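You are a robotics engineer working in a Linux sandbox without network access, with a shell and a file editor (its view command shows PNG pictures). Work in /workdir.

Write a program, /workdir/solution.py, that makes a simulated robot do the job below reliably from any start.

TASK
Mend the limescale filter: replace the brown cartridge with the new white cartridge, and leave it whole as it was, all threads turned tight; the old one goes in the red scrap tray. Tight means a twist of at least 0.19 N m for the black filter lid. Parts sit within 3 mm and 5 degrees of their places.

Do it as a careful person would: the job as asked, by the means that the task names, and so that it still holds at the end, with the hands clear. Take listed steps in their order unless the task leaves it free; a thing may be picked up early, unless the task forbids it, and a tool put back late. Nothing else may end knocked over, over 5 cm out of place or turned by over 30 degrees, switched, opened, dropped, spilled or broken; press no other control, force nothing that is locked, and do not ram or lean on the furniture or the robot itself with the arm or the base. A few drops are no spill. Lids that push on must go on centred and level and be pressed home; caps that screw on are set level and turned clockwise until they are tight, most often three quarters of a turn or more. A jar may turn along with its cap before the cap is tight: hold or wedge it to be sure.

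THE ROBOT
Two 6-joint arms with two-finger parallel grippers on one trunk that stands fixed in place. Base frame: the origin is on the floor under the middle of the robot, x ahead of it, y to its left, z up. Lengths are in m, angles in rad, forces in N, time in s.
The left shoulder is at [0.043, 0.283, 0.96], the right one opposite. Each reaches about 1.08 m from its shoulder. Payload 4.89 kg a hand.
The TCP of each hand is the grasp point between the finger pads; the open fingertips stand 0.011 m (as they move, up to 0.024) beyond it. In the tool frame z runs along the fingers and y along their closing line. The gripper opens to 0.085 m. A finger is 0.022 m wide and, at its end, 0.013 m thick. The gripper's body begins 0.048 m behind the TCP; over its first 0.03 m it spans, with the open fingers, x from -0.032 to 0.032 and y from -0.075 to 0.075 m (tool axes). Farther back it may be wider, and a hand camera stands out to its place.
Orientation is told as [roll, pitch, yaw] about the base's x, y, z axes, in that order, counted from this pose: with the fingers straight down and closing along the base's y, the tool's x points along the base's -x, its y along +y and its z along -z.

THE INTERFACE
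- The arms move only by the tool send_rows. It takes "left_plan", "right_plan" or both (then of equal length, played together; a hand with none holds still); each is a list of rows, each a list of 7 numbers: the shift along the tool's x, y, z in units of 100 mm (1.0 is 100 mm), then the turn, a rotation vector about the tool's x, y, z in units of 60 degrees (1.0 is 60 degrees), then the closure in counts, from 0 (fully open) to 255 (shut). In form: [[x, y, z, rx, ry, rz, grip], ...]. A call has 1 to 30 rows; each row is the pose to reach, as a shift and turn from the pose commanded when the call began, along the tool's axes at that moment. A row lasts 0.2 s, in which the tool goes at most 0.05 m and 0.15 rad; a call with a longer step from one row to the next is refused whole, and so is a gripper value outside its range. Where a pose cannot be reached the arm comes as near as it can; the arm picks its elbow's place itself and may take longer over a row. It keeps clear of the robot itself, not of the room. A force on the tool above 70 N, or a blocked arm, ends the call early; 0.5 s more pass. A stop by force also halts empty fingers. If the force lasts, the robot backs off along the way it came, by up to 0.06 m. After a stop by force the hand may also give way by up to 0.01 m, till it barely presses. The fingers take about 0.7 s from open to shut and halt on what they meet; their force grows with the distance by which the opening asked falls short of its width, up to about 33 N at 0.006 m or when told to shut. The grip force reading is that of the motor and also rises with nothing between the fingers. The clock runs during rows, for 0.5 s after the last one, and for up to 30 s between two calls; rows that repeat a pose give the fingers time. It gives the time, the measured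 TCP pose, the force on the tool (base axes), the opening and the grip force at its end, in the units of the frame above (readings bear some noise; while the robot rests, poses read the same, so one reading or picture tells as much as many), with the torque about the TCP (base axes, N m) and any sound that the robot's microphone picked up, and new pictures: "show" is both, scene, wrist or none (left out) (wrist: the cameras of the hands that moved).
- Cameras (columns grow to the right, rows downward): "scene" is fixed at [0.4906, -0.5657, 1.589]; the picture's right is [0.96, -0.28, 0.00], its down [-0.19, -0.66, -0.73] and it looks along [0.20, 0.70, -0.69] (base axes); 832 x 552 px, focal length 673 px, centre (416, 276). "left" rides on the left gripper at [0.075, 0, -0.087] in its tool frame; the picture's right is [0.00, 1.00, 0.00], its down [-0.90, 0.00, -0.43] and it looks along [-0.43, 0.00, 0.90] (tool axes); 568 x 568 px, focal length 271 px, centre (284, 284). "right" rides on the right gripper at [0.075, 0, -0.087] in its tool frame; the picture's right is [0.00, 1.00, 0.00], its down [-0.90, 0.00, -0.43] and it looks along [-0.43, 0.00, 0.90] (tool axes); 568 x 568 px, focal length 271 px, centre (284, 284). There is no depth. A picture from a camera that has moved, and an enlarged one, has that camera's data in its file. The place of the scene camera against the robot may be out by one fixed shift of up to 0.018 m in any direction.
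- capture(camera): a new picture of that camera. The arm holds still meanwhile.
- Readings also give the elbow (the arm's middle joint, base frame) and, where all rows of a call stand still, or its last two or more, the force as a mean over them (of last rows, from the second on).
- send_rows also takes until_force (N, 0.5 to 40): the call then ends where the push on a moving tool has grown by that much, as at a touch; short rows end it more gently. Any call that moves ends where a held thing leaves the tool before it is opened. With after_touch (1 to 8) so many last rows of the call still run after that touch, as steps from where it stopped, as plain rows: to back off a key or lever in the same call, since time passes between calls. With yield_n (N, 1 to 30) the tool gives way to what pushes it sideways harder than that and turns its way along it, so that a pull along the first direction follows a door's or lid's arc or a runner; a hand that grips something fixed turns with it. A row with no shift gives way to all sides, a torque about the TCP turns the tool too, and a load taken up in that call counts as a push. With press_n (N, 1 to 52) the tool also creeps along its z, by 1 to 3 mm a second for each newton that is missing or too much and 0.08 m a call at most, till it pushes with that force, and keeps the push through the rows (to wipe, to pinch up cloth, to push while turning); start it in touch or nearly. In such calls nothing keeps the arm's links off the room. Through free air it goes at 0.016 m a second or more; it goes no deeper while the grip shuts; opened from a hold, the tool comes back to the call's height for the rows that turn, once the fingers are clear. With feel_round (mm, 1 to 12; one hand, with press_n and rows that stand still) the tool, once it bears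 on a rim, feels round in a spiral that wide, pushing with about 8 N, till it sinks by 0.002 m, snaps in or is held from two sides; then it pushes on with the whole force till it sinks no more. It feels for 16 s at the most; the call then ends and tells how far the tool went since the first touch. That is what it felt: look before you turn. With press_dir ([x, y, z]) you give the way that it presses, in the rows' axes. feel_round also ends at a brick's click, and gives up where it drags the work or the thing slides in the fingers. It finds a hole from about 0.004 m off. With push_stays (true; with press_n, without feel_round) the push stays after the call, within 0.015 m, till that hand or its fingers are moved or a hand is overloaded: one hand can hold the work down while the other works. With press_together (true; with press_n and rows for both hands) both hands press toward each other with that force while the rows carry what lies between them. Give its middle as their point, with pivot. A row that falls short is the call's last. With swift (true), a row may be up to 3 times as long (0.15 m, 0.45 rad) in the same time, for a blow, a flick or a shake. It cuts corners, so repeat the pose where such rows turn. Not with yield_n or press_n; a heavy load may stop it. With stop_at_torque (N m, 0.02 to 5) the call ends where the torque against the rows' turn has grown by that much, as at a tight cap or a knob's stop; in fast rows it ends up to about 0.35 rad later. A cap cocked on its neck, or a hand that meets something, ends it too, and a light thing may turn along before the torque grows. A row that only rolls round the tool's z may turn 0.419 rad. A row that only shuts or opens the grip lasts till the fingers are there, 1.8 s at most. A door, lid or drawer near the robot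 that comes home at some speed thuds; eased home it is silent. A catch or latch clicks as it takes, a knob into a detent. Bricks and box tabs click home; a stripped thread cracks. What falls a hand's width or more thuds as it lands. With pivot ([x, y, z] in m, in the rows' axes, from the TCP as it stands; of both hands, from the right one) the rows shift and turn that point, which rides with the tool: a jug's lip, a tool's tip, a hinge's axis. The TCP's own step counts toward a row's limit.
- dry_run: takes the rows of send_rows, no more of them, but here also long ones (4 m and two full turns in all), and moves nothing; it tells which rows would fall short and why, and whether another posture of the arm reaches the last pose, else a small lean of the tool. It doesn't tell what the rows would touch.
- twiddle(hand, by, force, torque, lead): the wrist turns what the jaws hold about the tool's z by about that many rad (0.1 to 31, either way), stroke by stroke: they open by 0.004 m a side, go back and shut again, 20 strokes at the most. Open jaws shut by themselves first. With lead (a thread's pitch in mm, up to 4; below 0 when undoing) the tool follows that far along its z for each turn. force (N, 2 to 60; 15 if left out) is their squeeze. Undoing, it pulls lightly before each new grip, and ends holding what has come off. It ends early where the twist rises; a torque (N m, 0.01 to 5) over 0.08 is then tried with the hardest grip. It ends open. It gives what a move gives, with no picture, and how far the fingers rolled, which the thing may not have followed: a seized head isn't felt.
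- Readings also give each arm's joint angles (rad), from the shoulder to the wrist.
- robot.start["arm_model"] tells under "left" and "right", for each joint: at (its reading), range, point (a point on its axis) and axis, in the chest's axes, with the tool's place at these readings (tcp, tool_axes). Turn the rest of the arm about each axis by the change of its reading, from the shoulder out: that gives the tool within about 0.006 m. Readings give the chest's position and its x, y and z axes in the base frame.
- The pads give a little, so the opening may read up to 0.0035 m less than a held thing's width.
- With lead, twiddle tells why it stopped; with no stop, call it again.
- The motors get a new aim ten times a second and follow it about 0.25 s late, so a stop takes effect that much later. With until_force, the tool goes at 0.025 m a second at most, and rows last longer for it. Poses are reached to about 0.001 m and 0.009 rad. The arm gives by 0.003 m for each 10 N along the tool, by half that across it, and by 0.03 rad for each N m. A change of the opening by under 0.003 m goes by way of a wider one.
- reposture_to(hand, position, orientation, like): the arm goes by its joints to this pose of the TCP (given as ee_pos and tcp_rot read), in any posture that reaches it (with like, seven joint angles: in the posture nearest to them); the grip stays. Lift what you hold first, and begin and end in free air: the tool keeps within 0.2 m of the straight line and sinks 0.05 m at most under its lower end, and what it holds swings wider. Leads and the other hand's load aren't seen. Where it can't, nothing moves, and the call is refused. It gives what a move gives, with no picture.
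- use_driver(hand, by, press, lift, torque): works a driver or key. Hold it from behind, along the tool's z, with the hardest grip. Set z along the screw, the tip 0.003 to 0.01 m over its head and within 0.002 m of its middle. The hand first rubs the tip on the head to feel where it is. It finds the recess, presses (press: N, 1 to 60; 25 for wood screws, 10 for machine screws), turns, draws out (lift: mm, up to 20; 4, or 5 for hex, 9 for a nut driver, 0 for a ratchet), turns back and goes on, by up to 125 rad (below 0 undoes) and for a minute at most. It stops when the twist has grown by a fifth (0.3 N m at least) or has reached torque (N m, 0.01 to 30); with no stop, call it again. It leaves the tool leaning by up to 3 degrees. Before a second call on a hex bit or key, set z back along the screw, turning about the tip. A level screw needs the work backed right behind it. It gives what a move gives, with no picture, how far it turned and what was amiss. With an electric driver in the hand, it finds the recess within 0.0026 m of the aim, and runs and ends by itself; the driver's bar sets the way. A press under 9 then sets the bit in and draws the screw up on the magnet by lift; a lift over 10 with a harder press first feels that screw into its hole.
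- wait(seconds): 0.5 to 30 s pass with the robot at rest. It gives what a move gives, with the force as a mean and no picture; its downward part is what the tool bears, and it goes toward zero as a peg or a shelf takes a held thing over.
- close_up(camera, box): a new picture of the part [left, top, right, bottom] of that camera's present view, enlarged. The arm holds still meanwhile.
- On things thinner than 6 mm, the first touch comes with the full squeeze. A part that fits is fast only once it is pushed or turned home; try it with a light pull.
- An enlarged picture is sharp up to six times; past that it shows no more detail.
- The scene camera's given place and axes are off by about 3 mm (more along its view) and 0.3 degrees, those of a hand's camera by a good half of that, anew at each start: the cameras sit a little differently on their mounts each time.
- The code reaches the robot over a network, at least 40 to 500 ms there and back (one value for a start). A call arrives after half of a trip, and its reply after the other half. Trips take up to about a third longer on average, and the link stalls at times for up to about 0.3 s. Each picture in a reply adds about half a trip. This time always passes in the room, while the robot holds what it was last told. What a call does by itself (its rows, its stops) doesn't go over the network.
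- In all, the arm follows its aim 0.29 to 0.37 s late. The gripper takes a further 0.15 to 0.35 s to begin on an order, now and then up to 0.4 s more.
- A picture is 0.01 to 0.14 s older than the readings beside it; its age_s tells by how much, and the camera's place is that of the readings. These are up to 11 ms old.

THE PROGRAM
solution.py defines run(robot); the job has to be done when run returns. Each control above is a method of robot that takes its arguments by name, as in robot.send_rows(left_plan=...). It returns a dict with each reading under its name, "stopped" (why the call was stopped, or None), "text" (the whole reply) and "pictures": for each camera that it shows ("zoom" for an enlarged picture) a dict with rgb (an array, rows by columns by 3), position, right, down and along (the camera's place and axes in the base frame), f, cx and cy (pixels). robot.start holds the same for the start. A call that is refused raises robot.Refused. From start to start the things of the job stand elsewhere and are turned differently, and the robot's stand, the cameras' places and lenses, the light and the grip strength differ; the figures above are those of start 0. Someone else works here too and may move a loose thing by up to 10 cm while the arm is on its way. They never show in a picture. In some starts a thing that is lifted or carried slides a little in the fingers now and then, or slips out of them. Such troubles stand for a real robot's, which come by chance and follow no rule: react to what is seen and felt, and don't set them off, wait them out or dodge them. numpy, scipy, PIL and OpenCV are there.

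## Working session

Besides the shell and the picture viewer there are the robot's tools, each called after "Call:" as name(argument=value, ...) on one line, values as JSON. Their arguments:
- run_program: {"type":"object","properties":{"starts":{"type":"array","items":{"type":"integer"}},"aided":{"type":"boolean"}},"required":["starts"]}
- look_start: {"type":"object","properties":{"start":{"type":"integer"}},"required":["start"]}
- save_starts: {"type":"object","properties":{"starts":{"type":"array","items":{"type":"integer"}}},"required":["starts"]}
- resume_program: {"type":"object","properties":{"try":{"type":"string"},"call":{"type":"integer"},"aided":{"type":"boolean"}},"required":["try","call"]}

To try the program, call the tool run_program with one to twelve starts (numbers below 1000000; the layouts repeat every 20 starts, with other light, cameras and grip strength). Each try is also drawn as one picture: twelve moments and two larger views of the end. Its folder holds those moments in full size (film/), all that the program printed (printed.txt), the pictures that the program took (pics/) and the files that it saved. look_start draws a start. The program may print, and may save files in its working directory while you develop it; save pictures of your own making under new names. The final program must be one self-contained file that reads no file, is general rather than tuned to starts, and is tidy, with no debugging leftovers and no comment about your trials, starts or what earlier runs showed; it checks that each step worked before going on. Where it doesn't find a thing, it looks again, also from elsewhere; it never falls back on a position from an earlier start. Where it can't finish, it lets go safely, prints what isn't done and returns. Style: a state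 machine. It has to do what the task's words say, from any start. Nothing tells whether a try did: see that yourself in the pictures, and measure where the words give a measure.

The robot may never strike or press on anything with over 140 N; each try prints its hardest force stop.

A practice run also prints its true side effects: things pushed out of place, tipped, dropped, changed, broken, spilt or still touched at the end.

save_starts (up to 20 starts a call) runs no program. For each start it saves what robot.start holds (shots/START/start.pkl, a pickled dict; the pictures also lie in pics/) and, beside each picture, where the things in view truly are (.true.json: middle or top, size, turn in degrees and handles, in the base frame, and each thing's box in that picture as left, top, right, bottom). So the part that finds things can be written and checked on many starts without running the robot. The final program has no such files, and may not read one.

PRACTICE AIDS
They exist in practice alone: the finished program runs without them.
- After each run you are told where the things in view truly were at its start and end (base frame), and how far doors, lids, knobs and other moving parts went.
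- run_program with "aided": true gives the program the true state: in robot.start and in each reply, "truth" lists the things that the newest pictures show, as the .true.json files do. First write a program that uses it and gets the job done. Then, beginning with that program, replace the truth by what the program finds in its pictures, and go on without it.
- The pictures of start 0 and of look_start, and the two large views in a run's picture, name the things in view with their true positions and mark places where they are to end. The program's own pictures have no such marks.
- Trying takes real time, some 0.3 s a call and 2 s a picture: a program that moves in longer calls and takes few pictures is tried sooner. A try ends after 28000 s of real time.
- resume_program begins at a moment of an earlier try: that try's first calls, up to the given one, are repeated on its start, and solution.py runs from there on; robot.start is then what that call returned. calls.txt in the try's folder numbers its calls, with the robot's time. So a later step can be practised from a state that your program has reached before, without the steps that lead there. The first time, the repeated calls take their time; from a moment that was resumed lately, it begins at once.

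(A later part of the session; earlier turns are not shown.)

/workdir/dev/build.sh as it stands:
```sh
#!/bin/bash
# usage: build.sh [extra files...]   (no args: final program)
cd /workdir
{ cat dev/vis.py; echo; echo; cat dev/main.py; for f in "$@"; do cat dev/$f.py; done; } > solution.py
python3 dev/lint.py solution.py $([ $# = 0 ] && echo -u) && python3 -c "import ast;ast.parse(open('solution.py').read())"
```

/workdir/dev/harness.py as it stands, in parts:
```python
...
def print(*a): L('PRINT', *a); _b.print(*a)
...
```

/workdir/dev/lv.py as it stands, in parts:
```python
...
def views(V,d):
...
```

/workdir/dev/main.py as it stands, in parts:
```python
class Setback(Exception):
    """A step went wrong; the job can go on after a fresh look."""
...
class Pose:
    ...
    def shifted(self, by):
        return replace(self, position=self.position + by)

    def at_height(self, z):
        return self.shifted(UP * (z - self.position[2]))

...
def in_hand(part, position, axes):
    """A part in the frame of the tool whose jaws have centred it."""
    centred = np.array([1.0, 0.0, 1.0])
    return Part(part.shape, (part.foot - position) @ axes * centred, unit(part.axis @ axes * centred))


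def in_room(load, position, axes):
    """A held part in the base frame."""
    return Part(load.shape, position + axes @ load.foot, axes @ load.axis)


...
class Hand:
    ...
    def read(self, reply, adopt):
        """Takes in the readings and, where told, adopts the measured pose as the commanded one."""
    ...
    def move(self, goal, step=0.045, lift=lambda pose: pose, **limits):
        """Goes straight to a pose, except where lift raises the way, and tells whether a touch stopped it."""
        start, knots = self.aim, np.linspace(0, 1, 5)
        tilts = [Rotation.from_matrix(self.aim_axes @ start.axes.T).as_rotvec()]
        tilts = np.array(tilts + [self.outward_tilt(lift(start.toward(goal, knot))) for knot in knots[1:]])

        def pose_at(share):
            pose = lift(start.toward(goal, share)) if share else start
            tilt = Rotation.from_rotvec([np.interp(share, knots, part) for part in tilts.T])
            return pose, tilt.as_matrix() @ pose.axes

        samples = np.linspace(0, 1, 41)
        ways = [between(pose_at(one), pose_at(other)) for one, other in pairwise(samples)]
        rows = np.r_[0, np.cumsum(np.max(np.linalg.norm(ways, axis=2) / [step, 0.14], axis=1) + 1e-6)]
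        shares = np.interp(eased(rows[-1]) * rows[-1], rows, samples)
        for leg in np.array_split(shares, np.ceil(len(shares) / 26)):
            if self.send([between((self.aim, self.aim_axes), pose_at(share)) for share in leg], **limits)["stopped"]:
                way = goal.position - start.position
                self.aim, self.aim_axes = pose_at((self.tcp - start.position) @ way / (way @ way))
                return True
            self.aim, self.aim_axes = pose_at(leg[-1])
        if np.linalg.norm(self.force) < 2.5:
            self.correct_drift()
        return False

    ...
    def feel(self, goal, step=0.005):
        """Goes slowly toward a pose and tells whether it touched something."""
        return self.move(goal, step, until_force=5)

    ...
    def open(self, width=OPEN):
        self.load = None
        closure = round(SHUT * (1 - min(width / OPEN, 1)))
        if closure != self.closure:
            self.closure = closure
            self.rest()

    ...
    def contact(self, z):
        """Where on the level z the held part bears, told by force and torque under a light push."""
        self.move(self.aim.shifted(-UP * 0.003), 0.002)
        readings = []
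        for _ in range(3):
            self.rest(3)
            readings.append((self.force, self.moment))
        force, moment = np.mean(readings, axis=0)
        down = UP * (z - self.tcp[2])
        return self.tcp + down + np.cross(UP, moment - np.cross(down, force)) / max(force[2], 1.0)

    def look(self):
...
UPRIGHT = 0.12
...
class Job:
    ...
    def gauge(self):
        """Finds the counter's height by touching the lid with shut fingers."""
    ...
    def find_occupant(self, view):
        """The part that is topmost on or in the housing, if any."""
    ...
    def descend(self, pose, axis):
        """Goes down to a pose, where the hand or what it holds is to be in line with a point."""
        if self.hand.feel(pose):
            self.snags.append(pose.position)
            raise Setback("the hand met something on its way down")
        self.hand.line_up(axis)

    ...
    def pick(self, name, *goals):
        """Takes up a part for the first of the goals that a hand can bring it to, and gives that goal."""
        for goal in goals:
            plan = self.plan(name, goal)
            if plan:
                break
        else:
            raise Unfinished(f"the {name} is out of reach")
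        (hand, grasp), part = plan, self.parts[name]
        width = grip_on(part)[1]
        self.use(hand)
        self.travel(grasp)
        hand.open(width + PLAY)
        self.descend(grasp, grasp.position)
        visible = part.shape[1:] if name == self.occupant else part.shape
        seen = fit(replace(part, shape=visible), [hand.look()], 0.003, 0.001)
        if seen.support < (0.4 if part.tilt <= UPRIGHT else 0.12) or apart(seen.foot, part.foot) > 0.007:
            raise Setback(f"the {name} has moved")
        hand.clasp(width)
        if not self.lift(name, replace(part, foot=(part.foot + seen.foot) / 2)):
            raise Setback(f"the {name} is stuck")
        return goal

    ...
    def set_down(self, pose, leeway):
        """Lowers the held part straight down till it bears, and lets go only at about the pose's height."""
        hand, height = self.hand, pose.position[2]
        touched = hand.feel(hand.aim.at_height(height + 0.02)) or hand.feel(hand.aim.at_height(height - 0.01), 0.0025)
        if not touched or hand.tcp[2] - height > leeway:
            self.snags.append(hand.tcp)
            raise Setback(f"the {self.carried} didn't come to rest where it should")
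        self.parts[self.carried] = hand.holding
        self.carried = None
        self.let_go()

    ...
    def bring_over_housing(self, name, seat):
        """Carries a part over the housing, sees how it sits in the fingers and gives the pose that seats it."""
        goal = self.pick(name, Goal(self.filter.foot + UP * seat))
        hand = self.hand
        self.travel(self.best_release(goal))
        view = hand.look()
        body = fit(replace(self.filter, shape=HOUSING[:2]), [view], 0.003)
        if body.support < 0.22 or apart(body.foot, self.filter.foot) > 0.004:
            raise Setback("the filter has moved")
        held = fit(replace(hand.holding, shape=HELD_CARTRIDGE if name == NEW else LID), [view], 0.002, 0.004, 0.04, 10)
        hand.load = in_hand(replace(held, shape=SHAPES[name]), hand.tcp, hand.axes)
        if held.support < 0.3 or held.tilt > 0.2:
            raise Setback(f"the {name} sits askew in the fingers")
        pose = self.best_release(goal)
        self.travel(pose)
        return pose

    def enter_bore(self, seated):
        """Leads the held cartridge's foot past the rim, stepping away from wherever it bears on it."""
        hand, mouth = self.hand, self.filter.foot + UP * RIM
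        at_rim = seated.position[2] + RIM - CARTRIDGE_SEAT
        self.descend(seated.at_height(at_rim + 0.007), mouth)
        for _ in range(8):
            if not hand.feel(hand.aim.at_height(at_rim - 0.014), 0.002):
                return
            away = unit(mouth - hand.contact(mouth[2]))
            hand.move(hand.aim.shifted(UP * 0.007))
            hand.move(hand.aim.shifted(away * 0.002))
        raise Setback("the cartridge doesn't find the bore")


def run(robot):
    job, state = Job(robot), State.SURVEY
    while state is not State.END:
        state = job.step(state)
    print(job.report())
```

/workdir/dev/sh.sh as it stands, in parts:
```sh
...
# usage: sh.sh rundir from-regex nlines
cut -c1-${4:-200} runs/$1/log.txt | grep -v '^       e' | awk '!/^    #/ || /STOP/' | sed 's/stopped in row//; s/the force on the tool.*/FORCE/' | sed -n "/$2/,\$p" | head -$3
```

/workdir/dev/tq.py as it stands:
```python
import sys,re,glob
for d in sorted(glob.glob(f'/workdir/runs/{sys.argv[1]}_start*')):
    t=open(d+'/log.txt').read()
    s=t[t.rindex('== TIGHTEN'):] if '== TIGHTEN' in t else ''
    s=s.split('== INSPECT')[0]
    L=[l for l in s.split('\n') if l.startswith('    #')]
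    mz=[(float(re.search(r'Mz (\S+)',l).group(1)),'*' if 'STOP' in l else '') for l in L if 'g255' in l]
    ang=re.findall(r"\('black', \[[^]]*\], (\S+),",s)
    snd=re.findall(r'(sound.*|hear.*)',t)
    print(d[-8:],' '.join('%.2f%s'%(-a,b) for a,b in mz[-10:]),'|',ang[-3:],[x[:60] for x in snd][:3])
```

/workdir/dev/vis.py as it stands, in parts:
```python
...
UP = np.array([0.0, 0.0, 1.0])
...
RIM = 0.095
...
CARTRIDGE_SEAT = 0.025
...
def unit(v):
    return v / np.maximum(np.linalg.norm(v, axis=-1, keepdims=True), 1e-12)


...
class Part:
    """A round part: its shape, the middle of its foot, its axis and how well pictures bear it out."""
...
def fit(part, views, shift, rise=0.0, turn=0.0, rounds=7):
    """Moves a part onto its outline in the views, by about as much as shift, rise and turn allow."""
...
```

```bash
cd /workdir && cat > dev/margins.py <<'EOF'
import sys,re,glob,collections,numpy as np
S=collections.defaultdict(list)
for pre in sys.argv[1:]:
  for d in sorted(glob.glob(f'/workdir/runs/{pre}_start*')):
    n=d.split('start')[-1]; st=''
    for l in open(d+'/log.txt'):
        if l.startswith('=='): st=l.split()[1]
        m=re.match(r'  fit in (\w+) (\w+) .*tilt (\S+).*sup (\S+) ERR \[(.*?)\] moved \[(.*?)\]',l)
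        if m:
            k=f'{st} {m[1]} {m[2]}'; S[k+' sup'].append((float(m[4]),n)); S[k+' moved'].append((np.hypot(*map(float,m[6].split()[:2])),n)); S[k+' err'].append((np.hypot(*map(float,m[5].split()[:2])),n))
        m=re.match(r'  (view_filter|examine\[\w+|survey).*?(closed|empty|loose|loaded|lid|cart) foot.*sup (\S+) ERR \[(.*?)\]',l)
        if m: S[f'{m[1]} {m[2]} sup'].append((float(m[3]),n))
        m=re.match(r'  find_occupant.* -> (\w+).*(lid|cart) foot.*?sup (\S+) ERR \[(.*?)\]\'\]',l)
        if m: S[f'occ {m[1]} sup'].append((float(m[3]),n)); S[f'occ {m[1]} dz'].append((float(m[4].split()[2]),n))
        m=re.match(r'  brownness (\S+) (\S+)',l)
        if m and m[1]!='nan': S['brown '+m[2]+(' hi' if float(m[1])>.25 else ' lo')].append((float(m[1]),n))
        m=re.match(r'  gauge.* (0\.\d+) ',l)
        if m: S['level'].append((float(m[1])*1e3-840,n))
        if 'contact' in l[:12]: S['contact'].append((1,n))
for k in sorted(S):
    v=sorted(S[k]); f=lambda x:'%.2f(%s)'%x
    print('%-44s n%3d'%(k,len(v)),*map(f,v[:3]),'.. %.2f ..'%v[len(v)//2][0],*map(f,v[-3:]))
EOF
python3 dev/margins.py 014 015; python3 dev/tq.py 015
```

```text
FIT_LID bring_over_housing body err          n 24 0.10(63) 0.30(74) 0.32(56) .. 0.63 .. 1.20(75) 1.21(65) 1.22(73)
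FIT_LID bring_over_housing body moved        n 24 0.30(63) 0.32(57) 0.32(74) .. 0.57 .. 0.92(56) 0.94(54) 1.30(61)
FIT_LID bring_over_housing body sup          n 24 0.44(62) 0.48(60) 0.48(67) .. 0.54 .. 0.60(69) 0.61(68) 0.63(64)
FIT_LID bring_over_housing lid err           n 24 0.28(66) 0.32(72) 0.36(54) .. 0.70 .. 1.58(68) 2.05(57) 2.95(63)
FIT_LID bring_over_housing lid moved         n 24 0.54(55) 0.71(56) 0.71(75) .. 1.14 .. 2.02(61) 2.25(66) 2.39(63)
FIT_LID bring_over_housing lid sup           n 24 0.48(56) 0.54(39) 0.54(73) .. 0.62 .. 0.69(57) 0.72(62) 0.77(54)
FIT_LID pick lid err                         n 27 0.36(60) 0.45(66) 0.54(62) .. 1.50 .. 2.33(65) 75.63(71) 85.46(55)
FIT_LID pick lid moved                       n 27 0.10(60) 0.10(72) 0.14(66) .. 0.50 .. 1.65(58) 3.44(55) 3.99(71)
FIT_LID pick lid sup                         n 27 0.04(55) 0.08(71) 0.76(56) .. 0.84 .. 0.90(70) 0.90(71) 0.92(72)
INSERT_NEW bring_over_housing body err       n 24 0.14(39) 0.30(70) 0.42(63) .. 0.81 .. 1.14(59) 1.32(71) 1.53(72)
INSERT_NEW bring_over_housing body moved     n 24 0.10(70) 0.14(66) 0.22(63) .. 0.51 .. 1.08(62) 1.32(76) 1.63(72)
INSERT_NEW bring_over_housing body sup       n 24 0.59(67) 0.60(62) 0.61(60) .. 0.65 .. 0.69(70) 0.70(54) 0.70(61)
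INSERT_NEW bring_over_housing cap err        n 24 0.22(59) 0.36(58) 0.41(57) .. 0.71 .. 1.02(62) 1.26(64) 1.51(71)
INSERT_NEW bring_over_housing cap moved      n 24 0.51(58) 0.58(73) 0.63(66) .. 1.30 .. 2.38(70) 2.48(74) 2.73(56)
INSERT_NEW bring_over_housing cap sup        n 24 0.66(63) 0.66(65) 0.66(74) .. 0.71 .. 0.76(55) 0.76(64) 0.77(67)
INSERT_NEW pick cart err                     n 25 0.36(74) 0.41(55) 0.41(63) .. 0.71 .. 1.53(68) 1.75(64) 2.02(76)
INSERT_NEW pick cart moved                   n 25 0.14(75) 0.36(67) 0.41(60) .. 0.92 .. 1.46(56) 1.50(58) 1.91(72)
INSERT_NEW pick cart sup                     n 25 0.46(60) 0.54(58) 0.59(63) .. 0.64 .. 0.69(54) 0.71(61) 0.71(64)
TAKE_OUT pick cap err                        n 26 0.14(56) 0.50(55) 0.51(70) .. 1.36 .. 2.27(74) 2.63(59) 3.01(39)
TAKE_OUT pick cap moved                      n 26 0.30(56) 0.51(61) 0.51(76) .. 1.61 .. 2.85(59) 3.04(74) 3.96(39)
TAKE_OUT pick cap sup                        n 26 0.73(54) 0.74(74) 0.75(63) .. 0.84 .. 0.91(57) 0.91(67) 0.92(64)
TIGHTEN reach_for_lid lid err                n 24 0.10(56) 0.22(76) 0.32(61) .. 0.70 .. 1.49(65) 1.84(71) 2.08(75)
TIGHTEN reach_for_lid lid moved              n 24 0.32(57) 0.50(58) 0.58(66) .. 1.00 .. 1.64(64) 2.00(75) 2.12(65)
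TIGHTEN reach_for_lid lid sup                n 24 0.59(76) 0.62(56) 0.62(67) .. 0.78 .. 0.82(68) 0.84(59) 0.87(73)
UNSCREW reach_for_lid lid err                n 24 0.20(62) 0.20(70) 0.22(58) .. 0.63 .. 0.95(56) 1.03(73) 1.14(55)
UNSCREW reach_for_lid lid moved              n 24 0.22(58) 0.22(66) 0.30(70) .. 0.76 .. 1.30(56) 1.53(73) 1.58(55)
UNSCREW reach_for_lid lid sup                n 24 0.72(68) 0.75(67) 0.79(39) .. 0.87 .. 0.93(70) 0.93(74) 0.94(72)
brown candidates lo                          n 13 -0.05(74) -0.03(66) 0.00(68) .. 0.03 .. 0.10(68) 0.10(72) 0.12(75)
brown find_occupant hi                       n 12 0.37(70) 0.37(74) 0.38(66) .. 0.43 .. 0.44(76) 0.46(72) 0.48(75)
brown find_occupant lo                       n 14 -0.08(74) -0.06(66) -0.06(66) .. 0.00 .. 0.07(72) 0.08(67) 0.08(75)
contact                                      n  6 1.00(57) 1.00(57) 1.00(57) .. 1.00 .. 1.00(57) 1.00(60) 1.00(68)
examine[black lid sup                        n 27 0.81(60) 0.83(65) 0.83(67) .. 0.88 .. 0.91(71) 0.92(61) 0.92(66)
examine[brown cart sup                       n 24 0.96(70) 0.97(54) 0.97(57) .. 0.98 .. 0.98(76) 0.99(66) 0.99(67)
examine[white cart sup                       n 25 0.55(60) 0.55(68) 0.58(58) .. 0.64 .. 0.67(67) 0.70(61) 0.74(64)
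level                                        n 24 0.00(55) 0.00(63) 0.00(68) .. 0.20 .. 0.20(75) 0.20(76) 0.30(72)
occ black dz                                 n 72 -1.80(39) -1.30(68) -1.00(39) .. 0.50 .. 2.00(60) 2.20(73) 2.30(62)
occ black sup                                n 72 0.81(59) 0.81(61) 0.82(62) .. 0.84 .. 0.89(66) 0.89(68) 0.91(66)
occ brown dz                                 n 26 0.00(66) 0.20(71) 0.30(67) .. 1.50 .. 2.40(72) 2.70(69) 3.00(62)
occ brown sup                                n 26 0.81(63) 0.82(60) 0.82(74) .. 0.86 .. 0.90(75) 0.92(57) 0.93(64)
occ white dz                                 n 27 -1.70(66) -1.10(66) -0.60(70) .. 0.40 .. 1.90(72) 2.10(69) 2.60(67)
occ white sup                                n 27 0.72(63) 0.73(74) 0.74(60) .. 0.78 .. 0.84(67) 0.85(75) 0.89(64)
survey closed sup                            n 24 0.79(74) 0.80(57) 0.80(72) .. 0.83 .. 0.85(76) 0.86(66) 0.87(61)
view_filter closed sup                       n133 0.72(54) 0.75(64) 0.75(74) .. 0.81 .. 0.88(68) 0.88(70) 0.88(70)
view_filter empty sup                        n 25 0.75(59) 0.76(73) 0.77(63) .. 0.81 .. 0.88(76) 0.90(56) 0.90(64)
view_filter loaded sup                       n 53 0.67(62) 0.68(60) 0.69(66) .. 0.74 .. 0.82(68) 0.84(56) 0.84(64)
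view_filter loose sup                        n 27 0.75(59) 0.76(72) 0.77(62) .. 0.82 .. 0.86(76) 0.87(68) 0.88(70)
_start65 -0.01 -0.01 0.01 -0.03 -0.04 0.04 0.22* -0.23 -0.25 -0.31 | ['-3.0', '87.0', '-171.0'] []
_start66 -0.00 -0.04 -0.00 -0.04 0.03 0.26* -0.22 -0.27 -0.27 -0.34 | ['-59.0', '31.0', '134.0'] []
_start67 -0.05 -0.02 -0.02 -0.00 -0.04 -0.00 0.22* -0.26 -0.26 -0.32 | ['-44.0', '46.0', '151.0'] []
_start68 -0.05 0.02 -0.04 0.04 -0.02 -0.02 0.26* -0.23 -0.24 -0.33 | ['19.0', '109.0', '-149.0'] []
_start69 0.01 -0.04 -0.03 0.01 0.03 0.22* -0.20 -0.26 -0.27 -0.31 | ['8.0', '99.0', '-159.0'] []
_start70 -0.04 0.01 -0.04 0.01 -0.04 -0.00 0.25* -0.28 -0.23 -0.30 | ['6.0', '97.0', '-162.0'] []
_start71 -0.05 -0.05 -0.05 0.01 -0.03 0.03 0.18* -0.23 -0.29 -0.32 | ['23.0', '114.0', '-144.0'] []
_start72 -0.07 -0.02 -0.02 0.02 -0.02 0.02 0.23* -0.20 -0.24 -0.30 | ['-16.0', '74.0', '177.0'] []
_start73 0.02 -0.03 -0.00 -0.06 0.04 0.22* -0.22 -0.26 -0.29 -0.33 | ['23.0', '113.0', '-144.0'] []
_start74 0.01 -0.03 -0.00 -0.01 0.01 0.21* -0.25 -0.27 -0.28 -0.31 | ['-29.0', '61.0', '163.0'] []
_start75 -0.01 -0.04 -0.02 -0.04 0.04 0.20* -0.23 -0.27 -0.28 -0.34 | ['38.0', '129.0', '-129.0'] []
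_start76 -0.00 -0.04 -0.01 -0.02 -0.01 0.21* -0.26 -0.27 -0.27 -0.33 | ['-19.0', '71.0', '173.0'] []
```

```bash
cd /workdir && sed -n '/== INSERT_NEW/,/== INSPECT/p' runs/014_start57/log.txt | grep -v '^       e' | sed 's/stopped in row//; s/the force on the tool.*/FORCE/; s/ q \[[^]]*\]//' | awk '/fit in bring/{p=1} p' | cut -c1-150 | grep -v " n3 " | head -60
```

```text
  fit in bring_over_housing body foot [0.7479 0.0242 0.8402] tilt 0.00 hd 0.00 sup 0.63 ERR [0.9 0.2 0.2] moved [0.3 0.4 0. ]
  fit in bring_over_housing cap foot [0.7445 0.0248 0.9595] tilt 0.02 hd 0.07 sup 0.71 ERR [-0.4 -0.1 -0.1] moved [-1.9 -0.3 -0. ]
  best_release[Goal([0.7476 0.0238 0.8652] 0.00 None)] -> Pose([0.7462 0.0232 0.9628] 0.41 0.02)  (0.0s)
       T [('white', [0.747, 0.024, 1.007], 0.0, 1)]
    #85 r t240 n8 g255 [0.7465, 0.0229, 1.0396] [0.0, -0.019, 0.407] F [-0.21, -0.22, -0.79] Mz 0.02 w 0.0406  
       T [('white', [0.748, 0.024, 0.989], 0.0, 1)]
    #86 r t242 n14 g255 [0.7458, 0.0226, 1.0299] [0.0, -0.024, 0.412] F [-0.1, -0.3, 0.6] Mz -0.04 w 0.0406  STOP  8 (right hand): FORCE
       T [('white', [0.748, 0.024, 0.979], 1.0, 1)]
    #87 r t244 n6 g255 [0.7463, 0.022, 1.0277] [0.004, -0.021, 0.414] F [-1.83, 0.96, 0.14] Mz 0.0 w 0.0406  
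       T [('white', [0.748, 0.023, 0.977], 1.0, 1)]
  contact[0.9351999999999999] -> [0.7229 0.0024 0.9352]  (0.0s)
       T [('white', [0.748, 0.024, 0.983], 1.0, 1)]
       T [('white', [0.751, 0.025, 0.983], 0.0, 1)]
    #93 r t254 n11 g255 [0.7485, 0.0244, 1.0328] [-0.002, -0.026, 0.405] F [0.6, 0.6, 0.5] Mz 0.0 w 0.0406  STOP  4 (right hand): FORCE
       T [('white', [0.75, 0.025, 0.982], 0.0, 1)]
    #94 r t256 n6 g255 [0.7481, 0.0244, 1.0327] [-0.005, -0.028, 0.413] F [-0.77, -0.27, 5.53] Mz -0.01 w 0.0406  
       T [('white', [0.75, 0.025, 0.982], 1.0, 2)]
  contact[0.9351999999999999] -> [0.7715 0.0141 0.9352]  (0.0s)
       T [('white', [0.75, 0.025, 0.986], 1.0, 1)]
       T [('white', [0.748, 0.026, 0.987], 1.0, 1)]
    #100 r t266 n13 g255 [0.7463, 0.0254, 1.0308] [-0.007, -0.016, 0.403] F [-1.2, -0.9, 0.8] Mz -0.03 w 0.0406  STOP  7 (right hand): FORCE
       T [('white', [0.748, 0.026, 0.98], 0.0, 1)]
    #101 r t269 n6 g255 [0.7462, 0.0243, 1.0271] [-0.002, -0.014, 0.401] F [-0.77, -2.56, 0.14] Mz -0.05 w 0.0406  
       T [('white', [0.747, 0.025, 0.977], 0.0, 1)]
       T [('white', [0.747, 0.025, 0.976], 0.0, 1)]
  contact[0.9351999999999999] -> [0.7541 0.0061 0.9352]  (0.0s)
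       T [('white', [0.748, 0.026, 0.983], 0.0, 1)]
       T [('white', [0.747, 0.028, 0.985], 0.0, 1)]
    #107 r t278 n12 g255 [0.7461, 0.0268, 1.0331] [0.0, -0.023, 0.41] F [0.4, 0.3, 0.8] Mz -0.02 w 0.0406  STOP  5 (right hand): FORCE
       T [('white', [0.747, 0.028, 0.982], 0.0, 1)]
    #108 r t280 n6 g255 [0.746, 0.0267, 1.033] [0.002, -0.023, 0.41] F [-0.13, -0.47, 4.05] Mz -0.01 w 0.0406  
  contact[0.9351999999999999] -> [0.7356 0.056  0.9352]  (0.0s)
       T [('white', [0.747, 0.028, 0.986], 0.0, 1)]
       T [('white', [0.748, 0.026, 0.986], 0.0, 1)]
    #114 r t292 n13 g255 [0.7463, 0.0247, 1.0189] [-0.005, -0.018, 0.408] F [-1.35, -1.92, 0.05] Mz -0.03 w 0.0406  
       T [('white', [0.748, 0.025, 0.968], 0.0, 0)]
    #115 r t295 n11 g255 [0.7464, 0.0245, 0.9831] [-0.003, -0.019, 0.41] F [-0.73, -0.96, -0.34] Mz 0.0 w 0.0406  
       T [('white', [0.748, 0.025, 0.932], 0.0, 0)]
    #116 r t298 n16 g255 [0.7468, 0.0246, 0.9707] [-0.003, -0.019, 0.41] F [-0.3, -1.4, -1.2] Mz -0.02 w 0.0406  STOP  8 (right hand): FORCE
       T [('white', [0.748, 0.025, 0.92], 0.0, 0)]
    #117 r t299 n1 g73 [0.7468, 0.026, 0.9709] [0.002, -0.026, 0.41] F [-0.14, -0.12, -0.04] Mz -0.02 w 0.0608  
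       T [('white', [0.747, 0.025, 0.912], -1.0, 0)]
    #118 r t302 n6 g73 [0.7469, 0.0246, 1.0255] [0.002, -0.026, 0.41] F [-0.25, 0.16, -0.05] Mz 0.0 w 0.0608  
    #119 r t303 n1 g0 [0.7469, 0.0246, 1.0254] [0.002, -0.026, 0.41] F [0.2, 0.06, -0.18] Mz 0.01 w 0.0849  
== INSPECT t303
```

```bash
cd /workdir && for r in 014_start60 015_start68; do sed -n '/== INSERT_NEW/,/== INSPECT/p' runs/$r/log.txt | grep -v '^       e' | sed 's/stopped in row//; s/the force on the tool.*/FORCE/; s/ q \[[^]]*\]//' | awk '/fit in bring/{p=1} p' | cut -c1-150 | grep -v " n3 " | head -22; done; sed -n '/== FIT_LID/,/== INSPECT/p' runs/014_start63/log.txt | grep -v '^       e' | sed 's/stopped in row//; s/the force on the tool.*/FORCE/; s/ q \[[^]]*\]//' | awk '/lift/{p=1} p' | cut -c1-150 | head -24
```

```text
  fit in bring_over_housing body foot [ 0.7824 -0.0007  0.8402] tilt 0.00 hd 0.00 sup 0.61 ERR [ 0.4 -0.7  0.2] moved [-0.1 -0.3  0. ]
  fit in bring_over_housing cap foot [0.7815 0.0002 0.9591] tilt 0.03 hd -0.50 sup 0.73 ERR [-0.1 -0.6  1.6] moved [-1.9  0.7 -0.4]
  best_release[Goal([ 0.7825 -0.0004  0.8652] 0.00 None)] -> Pose([0.7809 0.0002 0.9628] -0.37 0.03)  (0.0s)
       T [('white', [0.783, -0.001, 1.007], -159.0, 2)]
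    #87 l t228 n8 g255 [0.7807, 0.0003, 1.0395] [0.0, -0.037, -0.367] F [0.06, 0.13, -0.93] Mz -0.02 w 0.0402  
       T [('white', [0.783, -0.001, 0.988], -159.0, 2)]
    #88 l t230 n14 g255 [0.7806, 0.0003, 1.0331] [0.0, -0.038, -0.367] F [0.5, -1.0, 0.4] Mz 0.0 w 0.0402  STOP  7 (left hand): FORCE
       T [('white', [0.783, -0.001, 0.982], -159.0, 2)]
    #89 l t232 n6 g255 [0.78, 0.0006, 1.0305] [-0.002, -0.026, -0.367] F [-1.39, 0.39, 0.03] Mz -0.01 w 0.0402  
       T [('white', [0.782, 0.0, 0.979], -159.0, 1)]
  contact[0.9351999999999999] -> [ 0.7954 -0.0047  0.9352]  (0.0s)
       T [('white', [0.782, 0.0, 0.986], -159.0, 2)]
       T [('white', [0.78, 0.0, 0.986], -159.0, 2)]
    #95 l t242 n13 g255 [0.7784, 0.001, 1.0189] [0.0, -0.035, -0.367] F [0.23, -0.17, -0.48] Mz 0.01 w 0.0402  
       T [('white', [0.781, 0.0, 0.968], -159.0, 2)]
    #96 l t245 n11 g255 [0.7782, 0.0008, 0.9833] [0.0, -0.035, -0.367] F [0.28, -0.04, -0.62] Mz 0.0 w 0.0402  
       T [('white', [0.781, 0.0, 0.932], -159.0, 2)]
    #97 l t248 n16 g255 [0.7789, 0.0012, 0.9644] [0.0, -0.03, -0.366] F [0.1, 0.1, 0.1] Mz -0.01 w 0.0402  STOP  11 (left hand): FORCE
       T [('white', [0.781, 0.0, 0.913], -159.0, 2)]
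    #98 l t250 n1 g74 [0.7789, 0.0012, 0.9644] [0.0, -0.03, -0.366] F [0.2, 0.04, -0.15] Mz 0.0 w 0.0599  
       T [('white', [0.782, 0.0, 0.912], -159.0, 0)]
    #99 l t252 n6 g74 [0.7789, 0.0001, 1.0249] [0.0, -0.03, -0.366] F [-0.28, -0.13, 0.36] Mz -0.01 w 0.0599  
  fit in bring_over_housing body foot [ 0.8336 -0.0373  0.84  ] tilt 0.00 hd 0.00 sup 0.69 ERR [ 0.6 -0.3  0. ] moved [0.9 0.5 0. ]
  fit in bring_over_housing cap foot [ 0.8318 -0.0396  0.9582] tilt 0.02 hd 0.83 sup 0.72 ERR [-0.5 -0.8 -0.4] moved [-0.8 -0.9 -1.7]
  best_release[Goal([ 0.8327 -0.0378  0.865 ] 0.00 None)] -> Pose([ 0.8306 -0.0384  0.9646] 0.30 0.12)  (0.0s)
       T [('white', [0.833, -0.038, 1.007], 79.0, 1)]
    #88 r t229 n8 g255 [0.8307, -0.0386, 1.0418] [0.002, -0.125, 0.302] F [-0.05, -0.22, -0.58] Mz 0.0 w 0.0404  
       T [('white', [0.834, -0.038, 0.989], 79.0, 1)]
    #89 r t231 n15 g255 [0.8314, -0.0388, 1.0341] [0.002, -0.127, 0.302] F [-0.6, 0.3, 0.0] Mz 0.05 w 0.0404  STOP  8 (right hand): FORCE
       T [('white', [0.835, -0.038, 0.982], 79.0, 2)]
    #90 r t233 n6 g255 [0.8307, -0.0383, 1.0306] [0.0, -0.117, 0.302] F [-1.1, 0.47, -0.62] Mz -0.01 w 0.0404  
       T [('white', [0.833, -0.038, 0.978], 79.0, 1)]
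  contact[0.9349999999999999] -> [ 0.8313 -0.0394  0.935 ]  (0.0s)
       T [('white', [0.834, -0.038, 0.986], 79.0, 1)]
       T [('white', [0.834, -0.036, 0.985], 79.0, 1)]
    #96 r t244 n13 g255 [0.8316, -0.0369, 1.021] [0.004, -0.125, 0.302] F [0.08, 0.0, -0.59] Mz 0.02 w 0.0404  
       T [('white', [0.834, -0.036, 0.969], 79.0, 0)]
    #97 r t247 n11 g255 [0.8323, -0.0371, 0.984] [0.004, -0.125, 0.302] F [-0.21, -0.15, -0.28] Mz 0.01 w 0.0404  
       T [('white', [0.834, -0.036, 0.932], 79.0, 0)]
    #98 r t250 n16 g255 [0.832, -0.0369, 0.9647] [0.004, -0.125, 0.302] F [-1.1, -1.2, 0.2] Mz 0.02 w 0.0404  STOP  11 (right hand): FORCE
       T [('white', [0.834, -0.036, 0.913], 79.0, 0)]
    #99 r t251 n1 g74 [0.832, -0.0369, 0.9647] [0.004, -0.125, 0.302] F [0.05, -0.2, 0.23] Mz 0.03 w 0.0604  
       T [('white', [0.834, -0.037, 0.912], 79.0, 0)]
    #100 r t253 n6 g74 [0.8325, -0.0372, 1.0243] [0.004, -0.125, 0.302] F [-0.28, -0.16, 0.41] Mz -0.01 w 0.0604  
  lift[black lid, lid foot [0.6976 0.0666 0.8416] tilt 0.00 hd 0.00 sup 0.85 ERR [ -1.4  -0.4 -64.4]] -> True load [-0.0007  0.      0.0462] (0.0s)
  best_release[Goal([ 0.779  -0.0569  0.925 ] 0.00 None)] -> Pose([ 0.7784 -0.0571  0.9712] 0.30 0.00)  (0.0s)
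    #124 r t316 n11 g255 [0.7787, -0.0574, 1.0304] [0.0, -0.005, 0.3] F [0.2, 0.09, -1.03] Mz 0.0 w 0.0536  
       T [('black', [0.781, -0.057, 0.999], -175.0, 0)]
    #125 r t316 n1 g255 [0.7786, -0.0573, 1.0304] [0.0, -0.005, 0.3] F [-0.11, 0.0, -0.73] Mz -0.02 w 0.0536 PIC 
  fit in bring_over_housing body foot [ 0.779  -0.0571  0.84  ] tilt 0.00 hd 0.00 sup 0.55 ERR [-0.  -0.1  0. ] moved [-0.  -0.3  0. ]
  fit in bring_over_housing lid foot [ 0.7781 -0.0591  0.9754] tilt 0.04 hd 1.39 sup 0.62 ERR [-2.7 -1.2  1.4] moved [-1.3 -2.  -8.8]
  best_release[Goal([ 0.779  -0.0569  0.925 ] 0.00 None)] -> Pose([ 0.7791 -0.0568  0.98  ] 0.30 0.02)  (0.0s)
    #126 r t318 n4 g255 [0.7783, -0.0573, 1.0404] [0.005, 0.002, 0.3] F [-0.27, -0.07, -0.6] Mz 0.0 w 0.0536  
       T [('black', [0.78, -0.057, 1.008], -175.0, 0)]
    #127 r t320 n3 g255 [0.7782, -0.0573, 1.0402] [-0.002, -0.017, 0.3] F [0.19, -0.21, -0.7] Mz 0.0 w 0.0536  
       T [('black', [0.781, -0.057, 1.008], -175.0, 1)]
    #128 r t323 n11 g255 [0.7792, -0.0575, 1.0063] [0.005, -0.023, 0.3] F [0.17, -0.04, -0.54] Mz 0.02 w 0.0536  
       T [('black', [0.782, -0.056, 0.975], -175.0, 1)]
    #129 r t324 n5 g255 [0.7795, -0.0573, 1.0] [0.005, -0.023, 0.3] F [0.22, 0.1, -0.65] Mz 0.0 w 0.0536  
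       T [('black', [0.782, -0.056, 0.968], -175.0, 1)]
    #130 r t327 n16 g255 [0.7788, -0.0573, 0.9827] [-0.002, -0.022, 0.3] F [-0.4, 0.2, 0.6] Mz -0.01 w 0.0536  STOP  10 (right hand): FORCE
       T [('black', [0.78, -0.057, 0.951], -175.0, 3)]
    #131 r t329 n1 g34 [0.7788, -0.0573, 0.9827] [-0.002, -0.022, 0.3] F [-0.27, -0.03, 0.2] Mz -0.04 w 0.0742  
       T [('black', [0.779, -0.057, 0.95], -175.0, 0)]
    #132 r t331 n6 g34 [0.7789, -0.0571, 1.0247] [-0.002, -0.022, 0.3] F [-0.02, 0.18, -0.08] Mz -0.03 w 0.0742  
    #133 r t332 n1 g0 [0.7789, -0.0571, 1.0246] [-0.002, -0.022, 0.3] F [-0.17, 0.02, -0.09] Mz 0.04 w 0.0851  
== INSPECT t332
```

```bash
cd /workdir && python3 - <<'EOF'
m=open('dev/main.py').read()
def rep(a,b,n=1):
    global m
    assert m.count(a)==n,(m.count(a),a)
    m=m.replace(a,b)
i=m.index("    def enter_bore(self, seated):"); j=m.index("def run(robot):")
m=m[:i]+'''    def enter_bore(self, seated):
        """Leads the held cartridge down the bore, stepping away from wherever it bears on the rim."""
        hand, mouth = self.hand, self.filter.foot + UP * RIM
        self.descend(seated.shifted(UP * (RIM - CARTRIDGE_SEAT + 0.007)), mouth)
        for _ in range(10):
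            if not hand.feel(hand.aim.at_height(seated.position[2] + 0.015), 0.0025):
                return
            contact = hand.contact(mouth[2])
            if contact is not None:
                hand.move(hand.aim.shifted(UP * 0.007))
                hand.move(hand.aim.shifted(unit(mouth - contact) * 0.002))
        raise Setback("the cartridge doesn't find the bore")


'''+m[j:]
rep('''        """Where on the level z the held part bears, told by force and torque under a light push."""''',
    '''        """Where on the level z the held part bears under a light push; None if it slides on."""''')
rep('''        down = UP * (z - self.tcp[2])
        return self.tcp + down + np.cross(UP, moment - np.cross(down, force)) / max(force[2], 1.0)
''','''        if force[2] < 2:
            return None
        down = UP * (z - self.tcp[2])
        return self.tcp + down + np.cross(UP, moment - np.cross(down, force)) / force[2]
''')
rep('''        touched = hand.feel(hand.aim.at_height(height + 0.02)) or hand.feel(hand.aim.at_height(height - 0.01), 0.0025)
        if not touched or hand.tcp[2] - height > leeway:
''','''        if not hand.feel(hand.aim.at_height(height - 0.01), 0.0025) or hand.tcp[2] - height > leeway:
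''')
rep("@ way / (way @ way))","@ way / max(way @ way, 1e-6))")
rep("(0.4 if part.tilt <= UPRIGHT else 0.12)","(0.3 if part.tilt <= UPRIGHT else 0.12)")
open('dev/main.py','w').write(m)
EOF
cat dev/lv.py; ls runs/014_start63/pics | head -50 | tr '\n' ' '; grep -c PIC runs/014_start63/log.txt
```

```text
"""views of a harness run, rebuilt from log.txt and pics"""
import re,glob,json,ast,numpy as np
from PIL import Image
def views(V,d):
    fs=[f for f in sorted(glob.glob(d+'/pics/*.png')) if not f.split('/')[-1].startswith('000')]
    L=open(d+'/log.txt').read().split('\n'); W={}; out=[]; mount={'l':np.zeros(3),'r':np.zeros(3)}; st=''; h='r'
    for i,l in enumerate(L):
        if l.startswith('=='): st=l.split()[1]
        if l.startswith('       T'):
            for n,c,y,t in ast.literal_eval(l[9:]): W[n]=(np.array(c),y,t)
        if l.startswith('  calibrate['): mount[h]=np.array(re.search(r"\[([-0-9. e]+)\]",l).group(1).split(),float)/1e3
        m=re.match(r'    #(\d+) (\w) t\d+ n\d+ g(\d+) (\[.*?\]) (\[.*?\]) .* w ([\d.e-]+) ',l)
        if m: h=m.group(2)
        if m and ' PIC' in l:
            if L[i+1].startswith('       T'):
                for n,c,y,t in ast.literal_eval(L[i+1][9:]): W[n]=(np.array(c),y,t)
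            f=fs[len(out)]; p=json.load(open(f[:-4]+'.json')); p['rgb']=np.array(Image.open(f).convert('RGB'))
            tcp=np.array(json.loads(m.group(4))); ax=V.tool_axes(json.loads(m.group(5)))
            v=V.View(p,tcp,ax,float(m.group(6)),np.array([0.075,0,-0.087])+mount[h])
            nxt=[x for x in L[i+1:i+4] if not x.startswith('       T')][0]
            out.append(dict(view=v,file=f,state=st,call=int(m.group(1)),hand=h,grip=int(m.group(3)),tcp=tcp,axes=ax,W=dict(W),next=nxt,w=float(m.group(6))))
    return out
000_left.json 000_left.png 000_right.json 000_right.png 000_scene.json 000_scene.png 002_right.json 002_right.png 005_left.json 005_left.png 009_right.json 009_right.png 019_left.json 019_left.png 023_left.json 023_left.png 027_right.json 027_right.png 030_right.json 030_right.png 033_right.json 033_right.png 037_right.json 037_right.png 072_right.json 072_right.png 079_left.json 079_left.png 087_left.json 087_left.png 092_left.json 092_left.png 100_left.json 100_left.png 105_left.json 105_left.png 117_left.json 117_left.png 120_left.json 120_left.png 124_right.json 124_right.png 128_right.json 128_right.png 133_right.json 133_right.png 145_right.json 145_right.png 148_right.json 148_right.png 27
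```

```bash
cd /workdir && dev/build.sh harness >/dev/null; cat dev/vis.py <(echo) dev/main.py > /tmp/sol_plain.py; cat > dev/t9.py <<'EOF'
import sys,glob,re,numpy as np
sys.path[:0]=['/tmp','/workdir/dev']
import sol_plain as V, lv
from dataclasses import replace
R={}
for d in sorted(glob.glob('runs/01[45]_start*')):
    for e in lv.views(V,d):
        if 'fit in bring_over' not in e['next']: continue
        lid=e['state']=='FIT_LID'
        L=open(d+'/log.txt').read().split('\n')
        i=[k for k,l in enumerate(L) if l.startswith('    #%d '%e['call'])][0]
        l=[x for x in L[i:i+6] if 'bring_over_housing '+('lid' if lid else 'cap') in x][0]
        a=[np.array(x.split(),float) for x in re.findall(r'\[(.*?)\]',l)]
        g=V.Part(V.LID if lid else V.HELD_CARTRIDGE,a[0]-a[2]/1e3,V.UP.copy())
        T=e['W']['black' if lid else 'white']
        v=[e['view']]
        p1=V.fit(g,v,0.002,0.004,0.04,10); p2=V.fit(p1,v,0.002,0.002,0.04,10); p3=V.fit(g,v,0.002,0.006,0.02,12); p4=V.fit(V.fit(g,v,0.001,0.006,0.0,6),v,0.002,0.002,0.03,10)
        for k,p in enumerate((g,p1,p2,p3,p4)):
            hp=V.in_room(V.in_hand(p,e['tcp'],e['axes']),e['tcp'],e['axes'])
            err=(hp.middle-T[0])*1e3
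            R.setdefault((lid,k),[]).append([np.hypot(*err[:2]),abs(err[2]),abs(np.degrees(hp.tilt)-T[2])])
for k in sorted(R): r=np.array(R[k]); print(k,len(r),'mean',r.mean(0).round(2),'max',r.max(0).round(2))
EOF
python3 dev/t9.py
```

```text
(False, 0) 24 mean [0.88 1.98 0.42] max [1.52 9.9  1.89]
(False, 1) 24 mean [0.62 0.75 1.13] max [1.34 2.06 2.23]
(False, 2) 24 mean [0.63 0.82 1.21] max [1.33 2.6  2.36]
(False, 3) 24 mean [0.63 0.74 0.98] max [1.31 2.24 1.71]
(False, 4) 24 mean [0.65 0.76 1.1 ] max [1.37 2.22 2.14]
(True, 0) 24 mean [1.29 3.64 0.22] max [ 2.43 17.6   1.  ]
(True, 1) 24 mean [0.82 0.81 0.88] max [2.95 1.79 1.57]
(True, 2) 24 mean [0.78 0.83 0.87] max [2.83 2.24 1.59]
(True, 3) 24 mean [0.69 0.92 0.66] max [2.31 2.39 1.15]
(True, 4) 24 mean [0.62 1.04 0.67] max [2.43 2.44 1.43]
```

```bash
cd /workdir && sed -i 's/\[view\], 0.002, 0.004, 0.04, 10)/[view], 0.002, 0.006, 0.03, 12)/' dev/main.py && grep -c "0.002, 0.006, 0.03, 12" dev/main.py && dev/build.sh harness inject
```

```text
1
lint done
```

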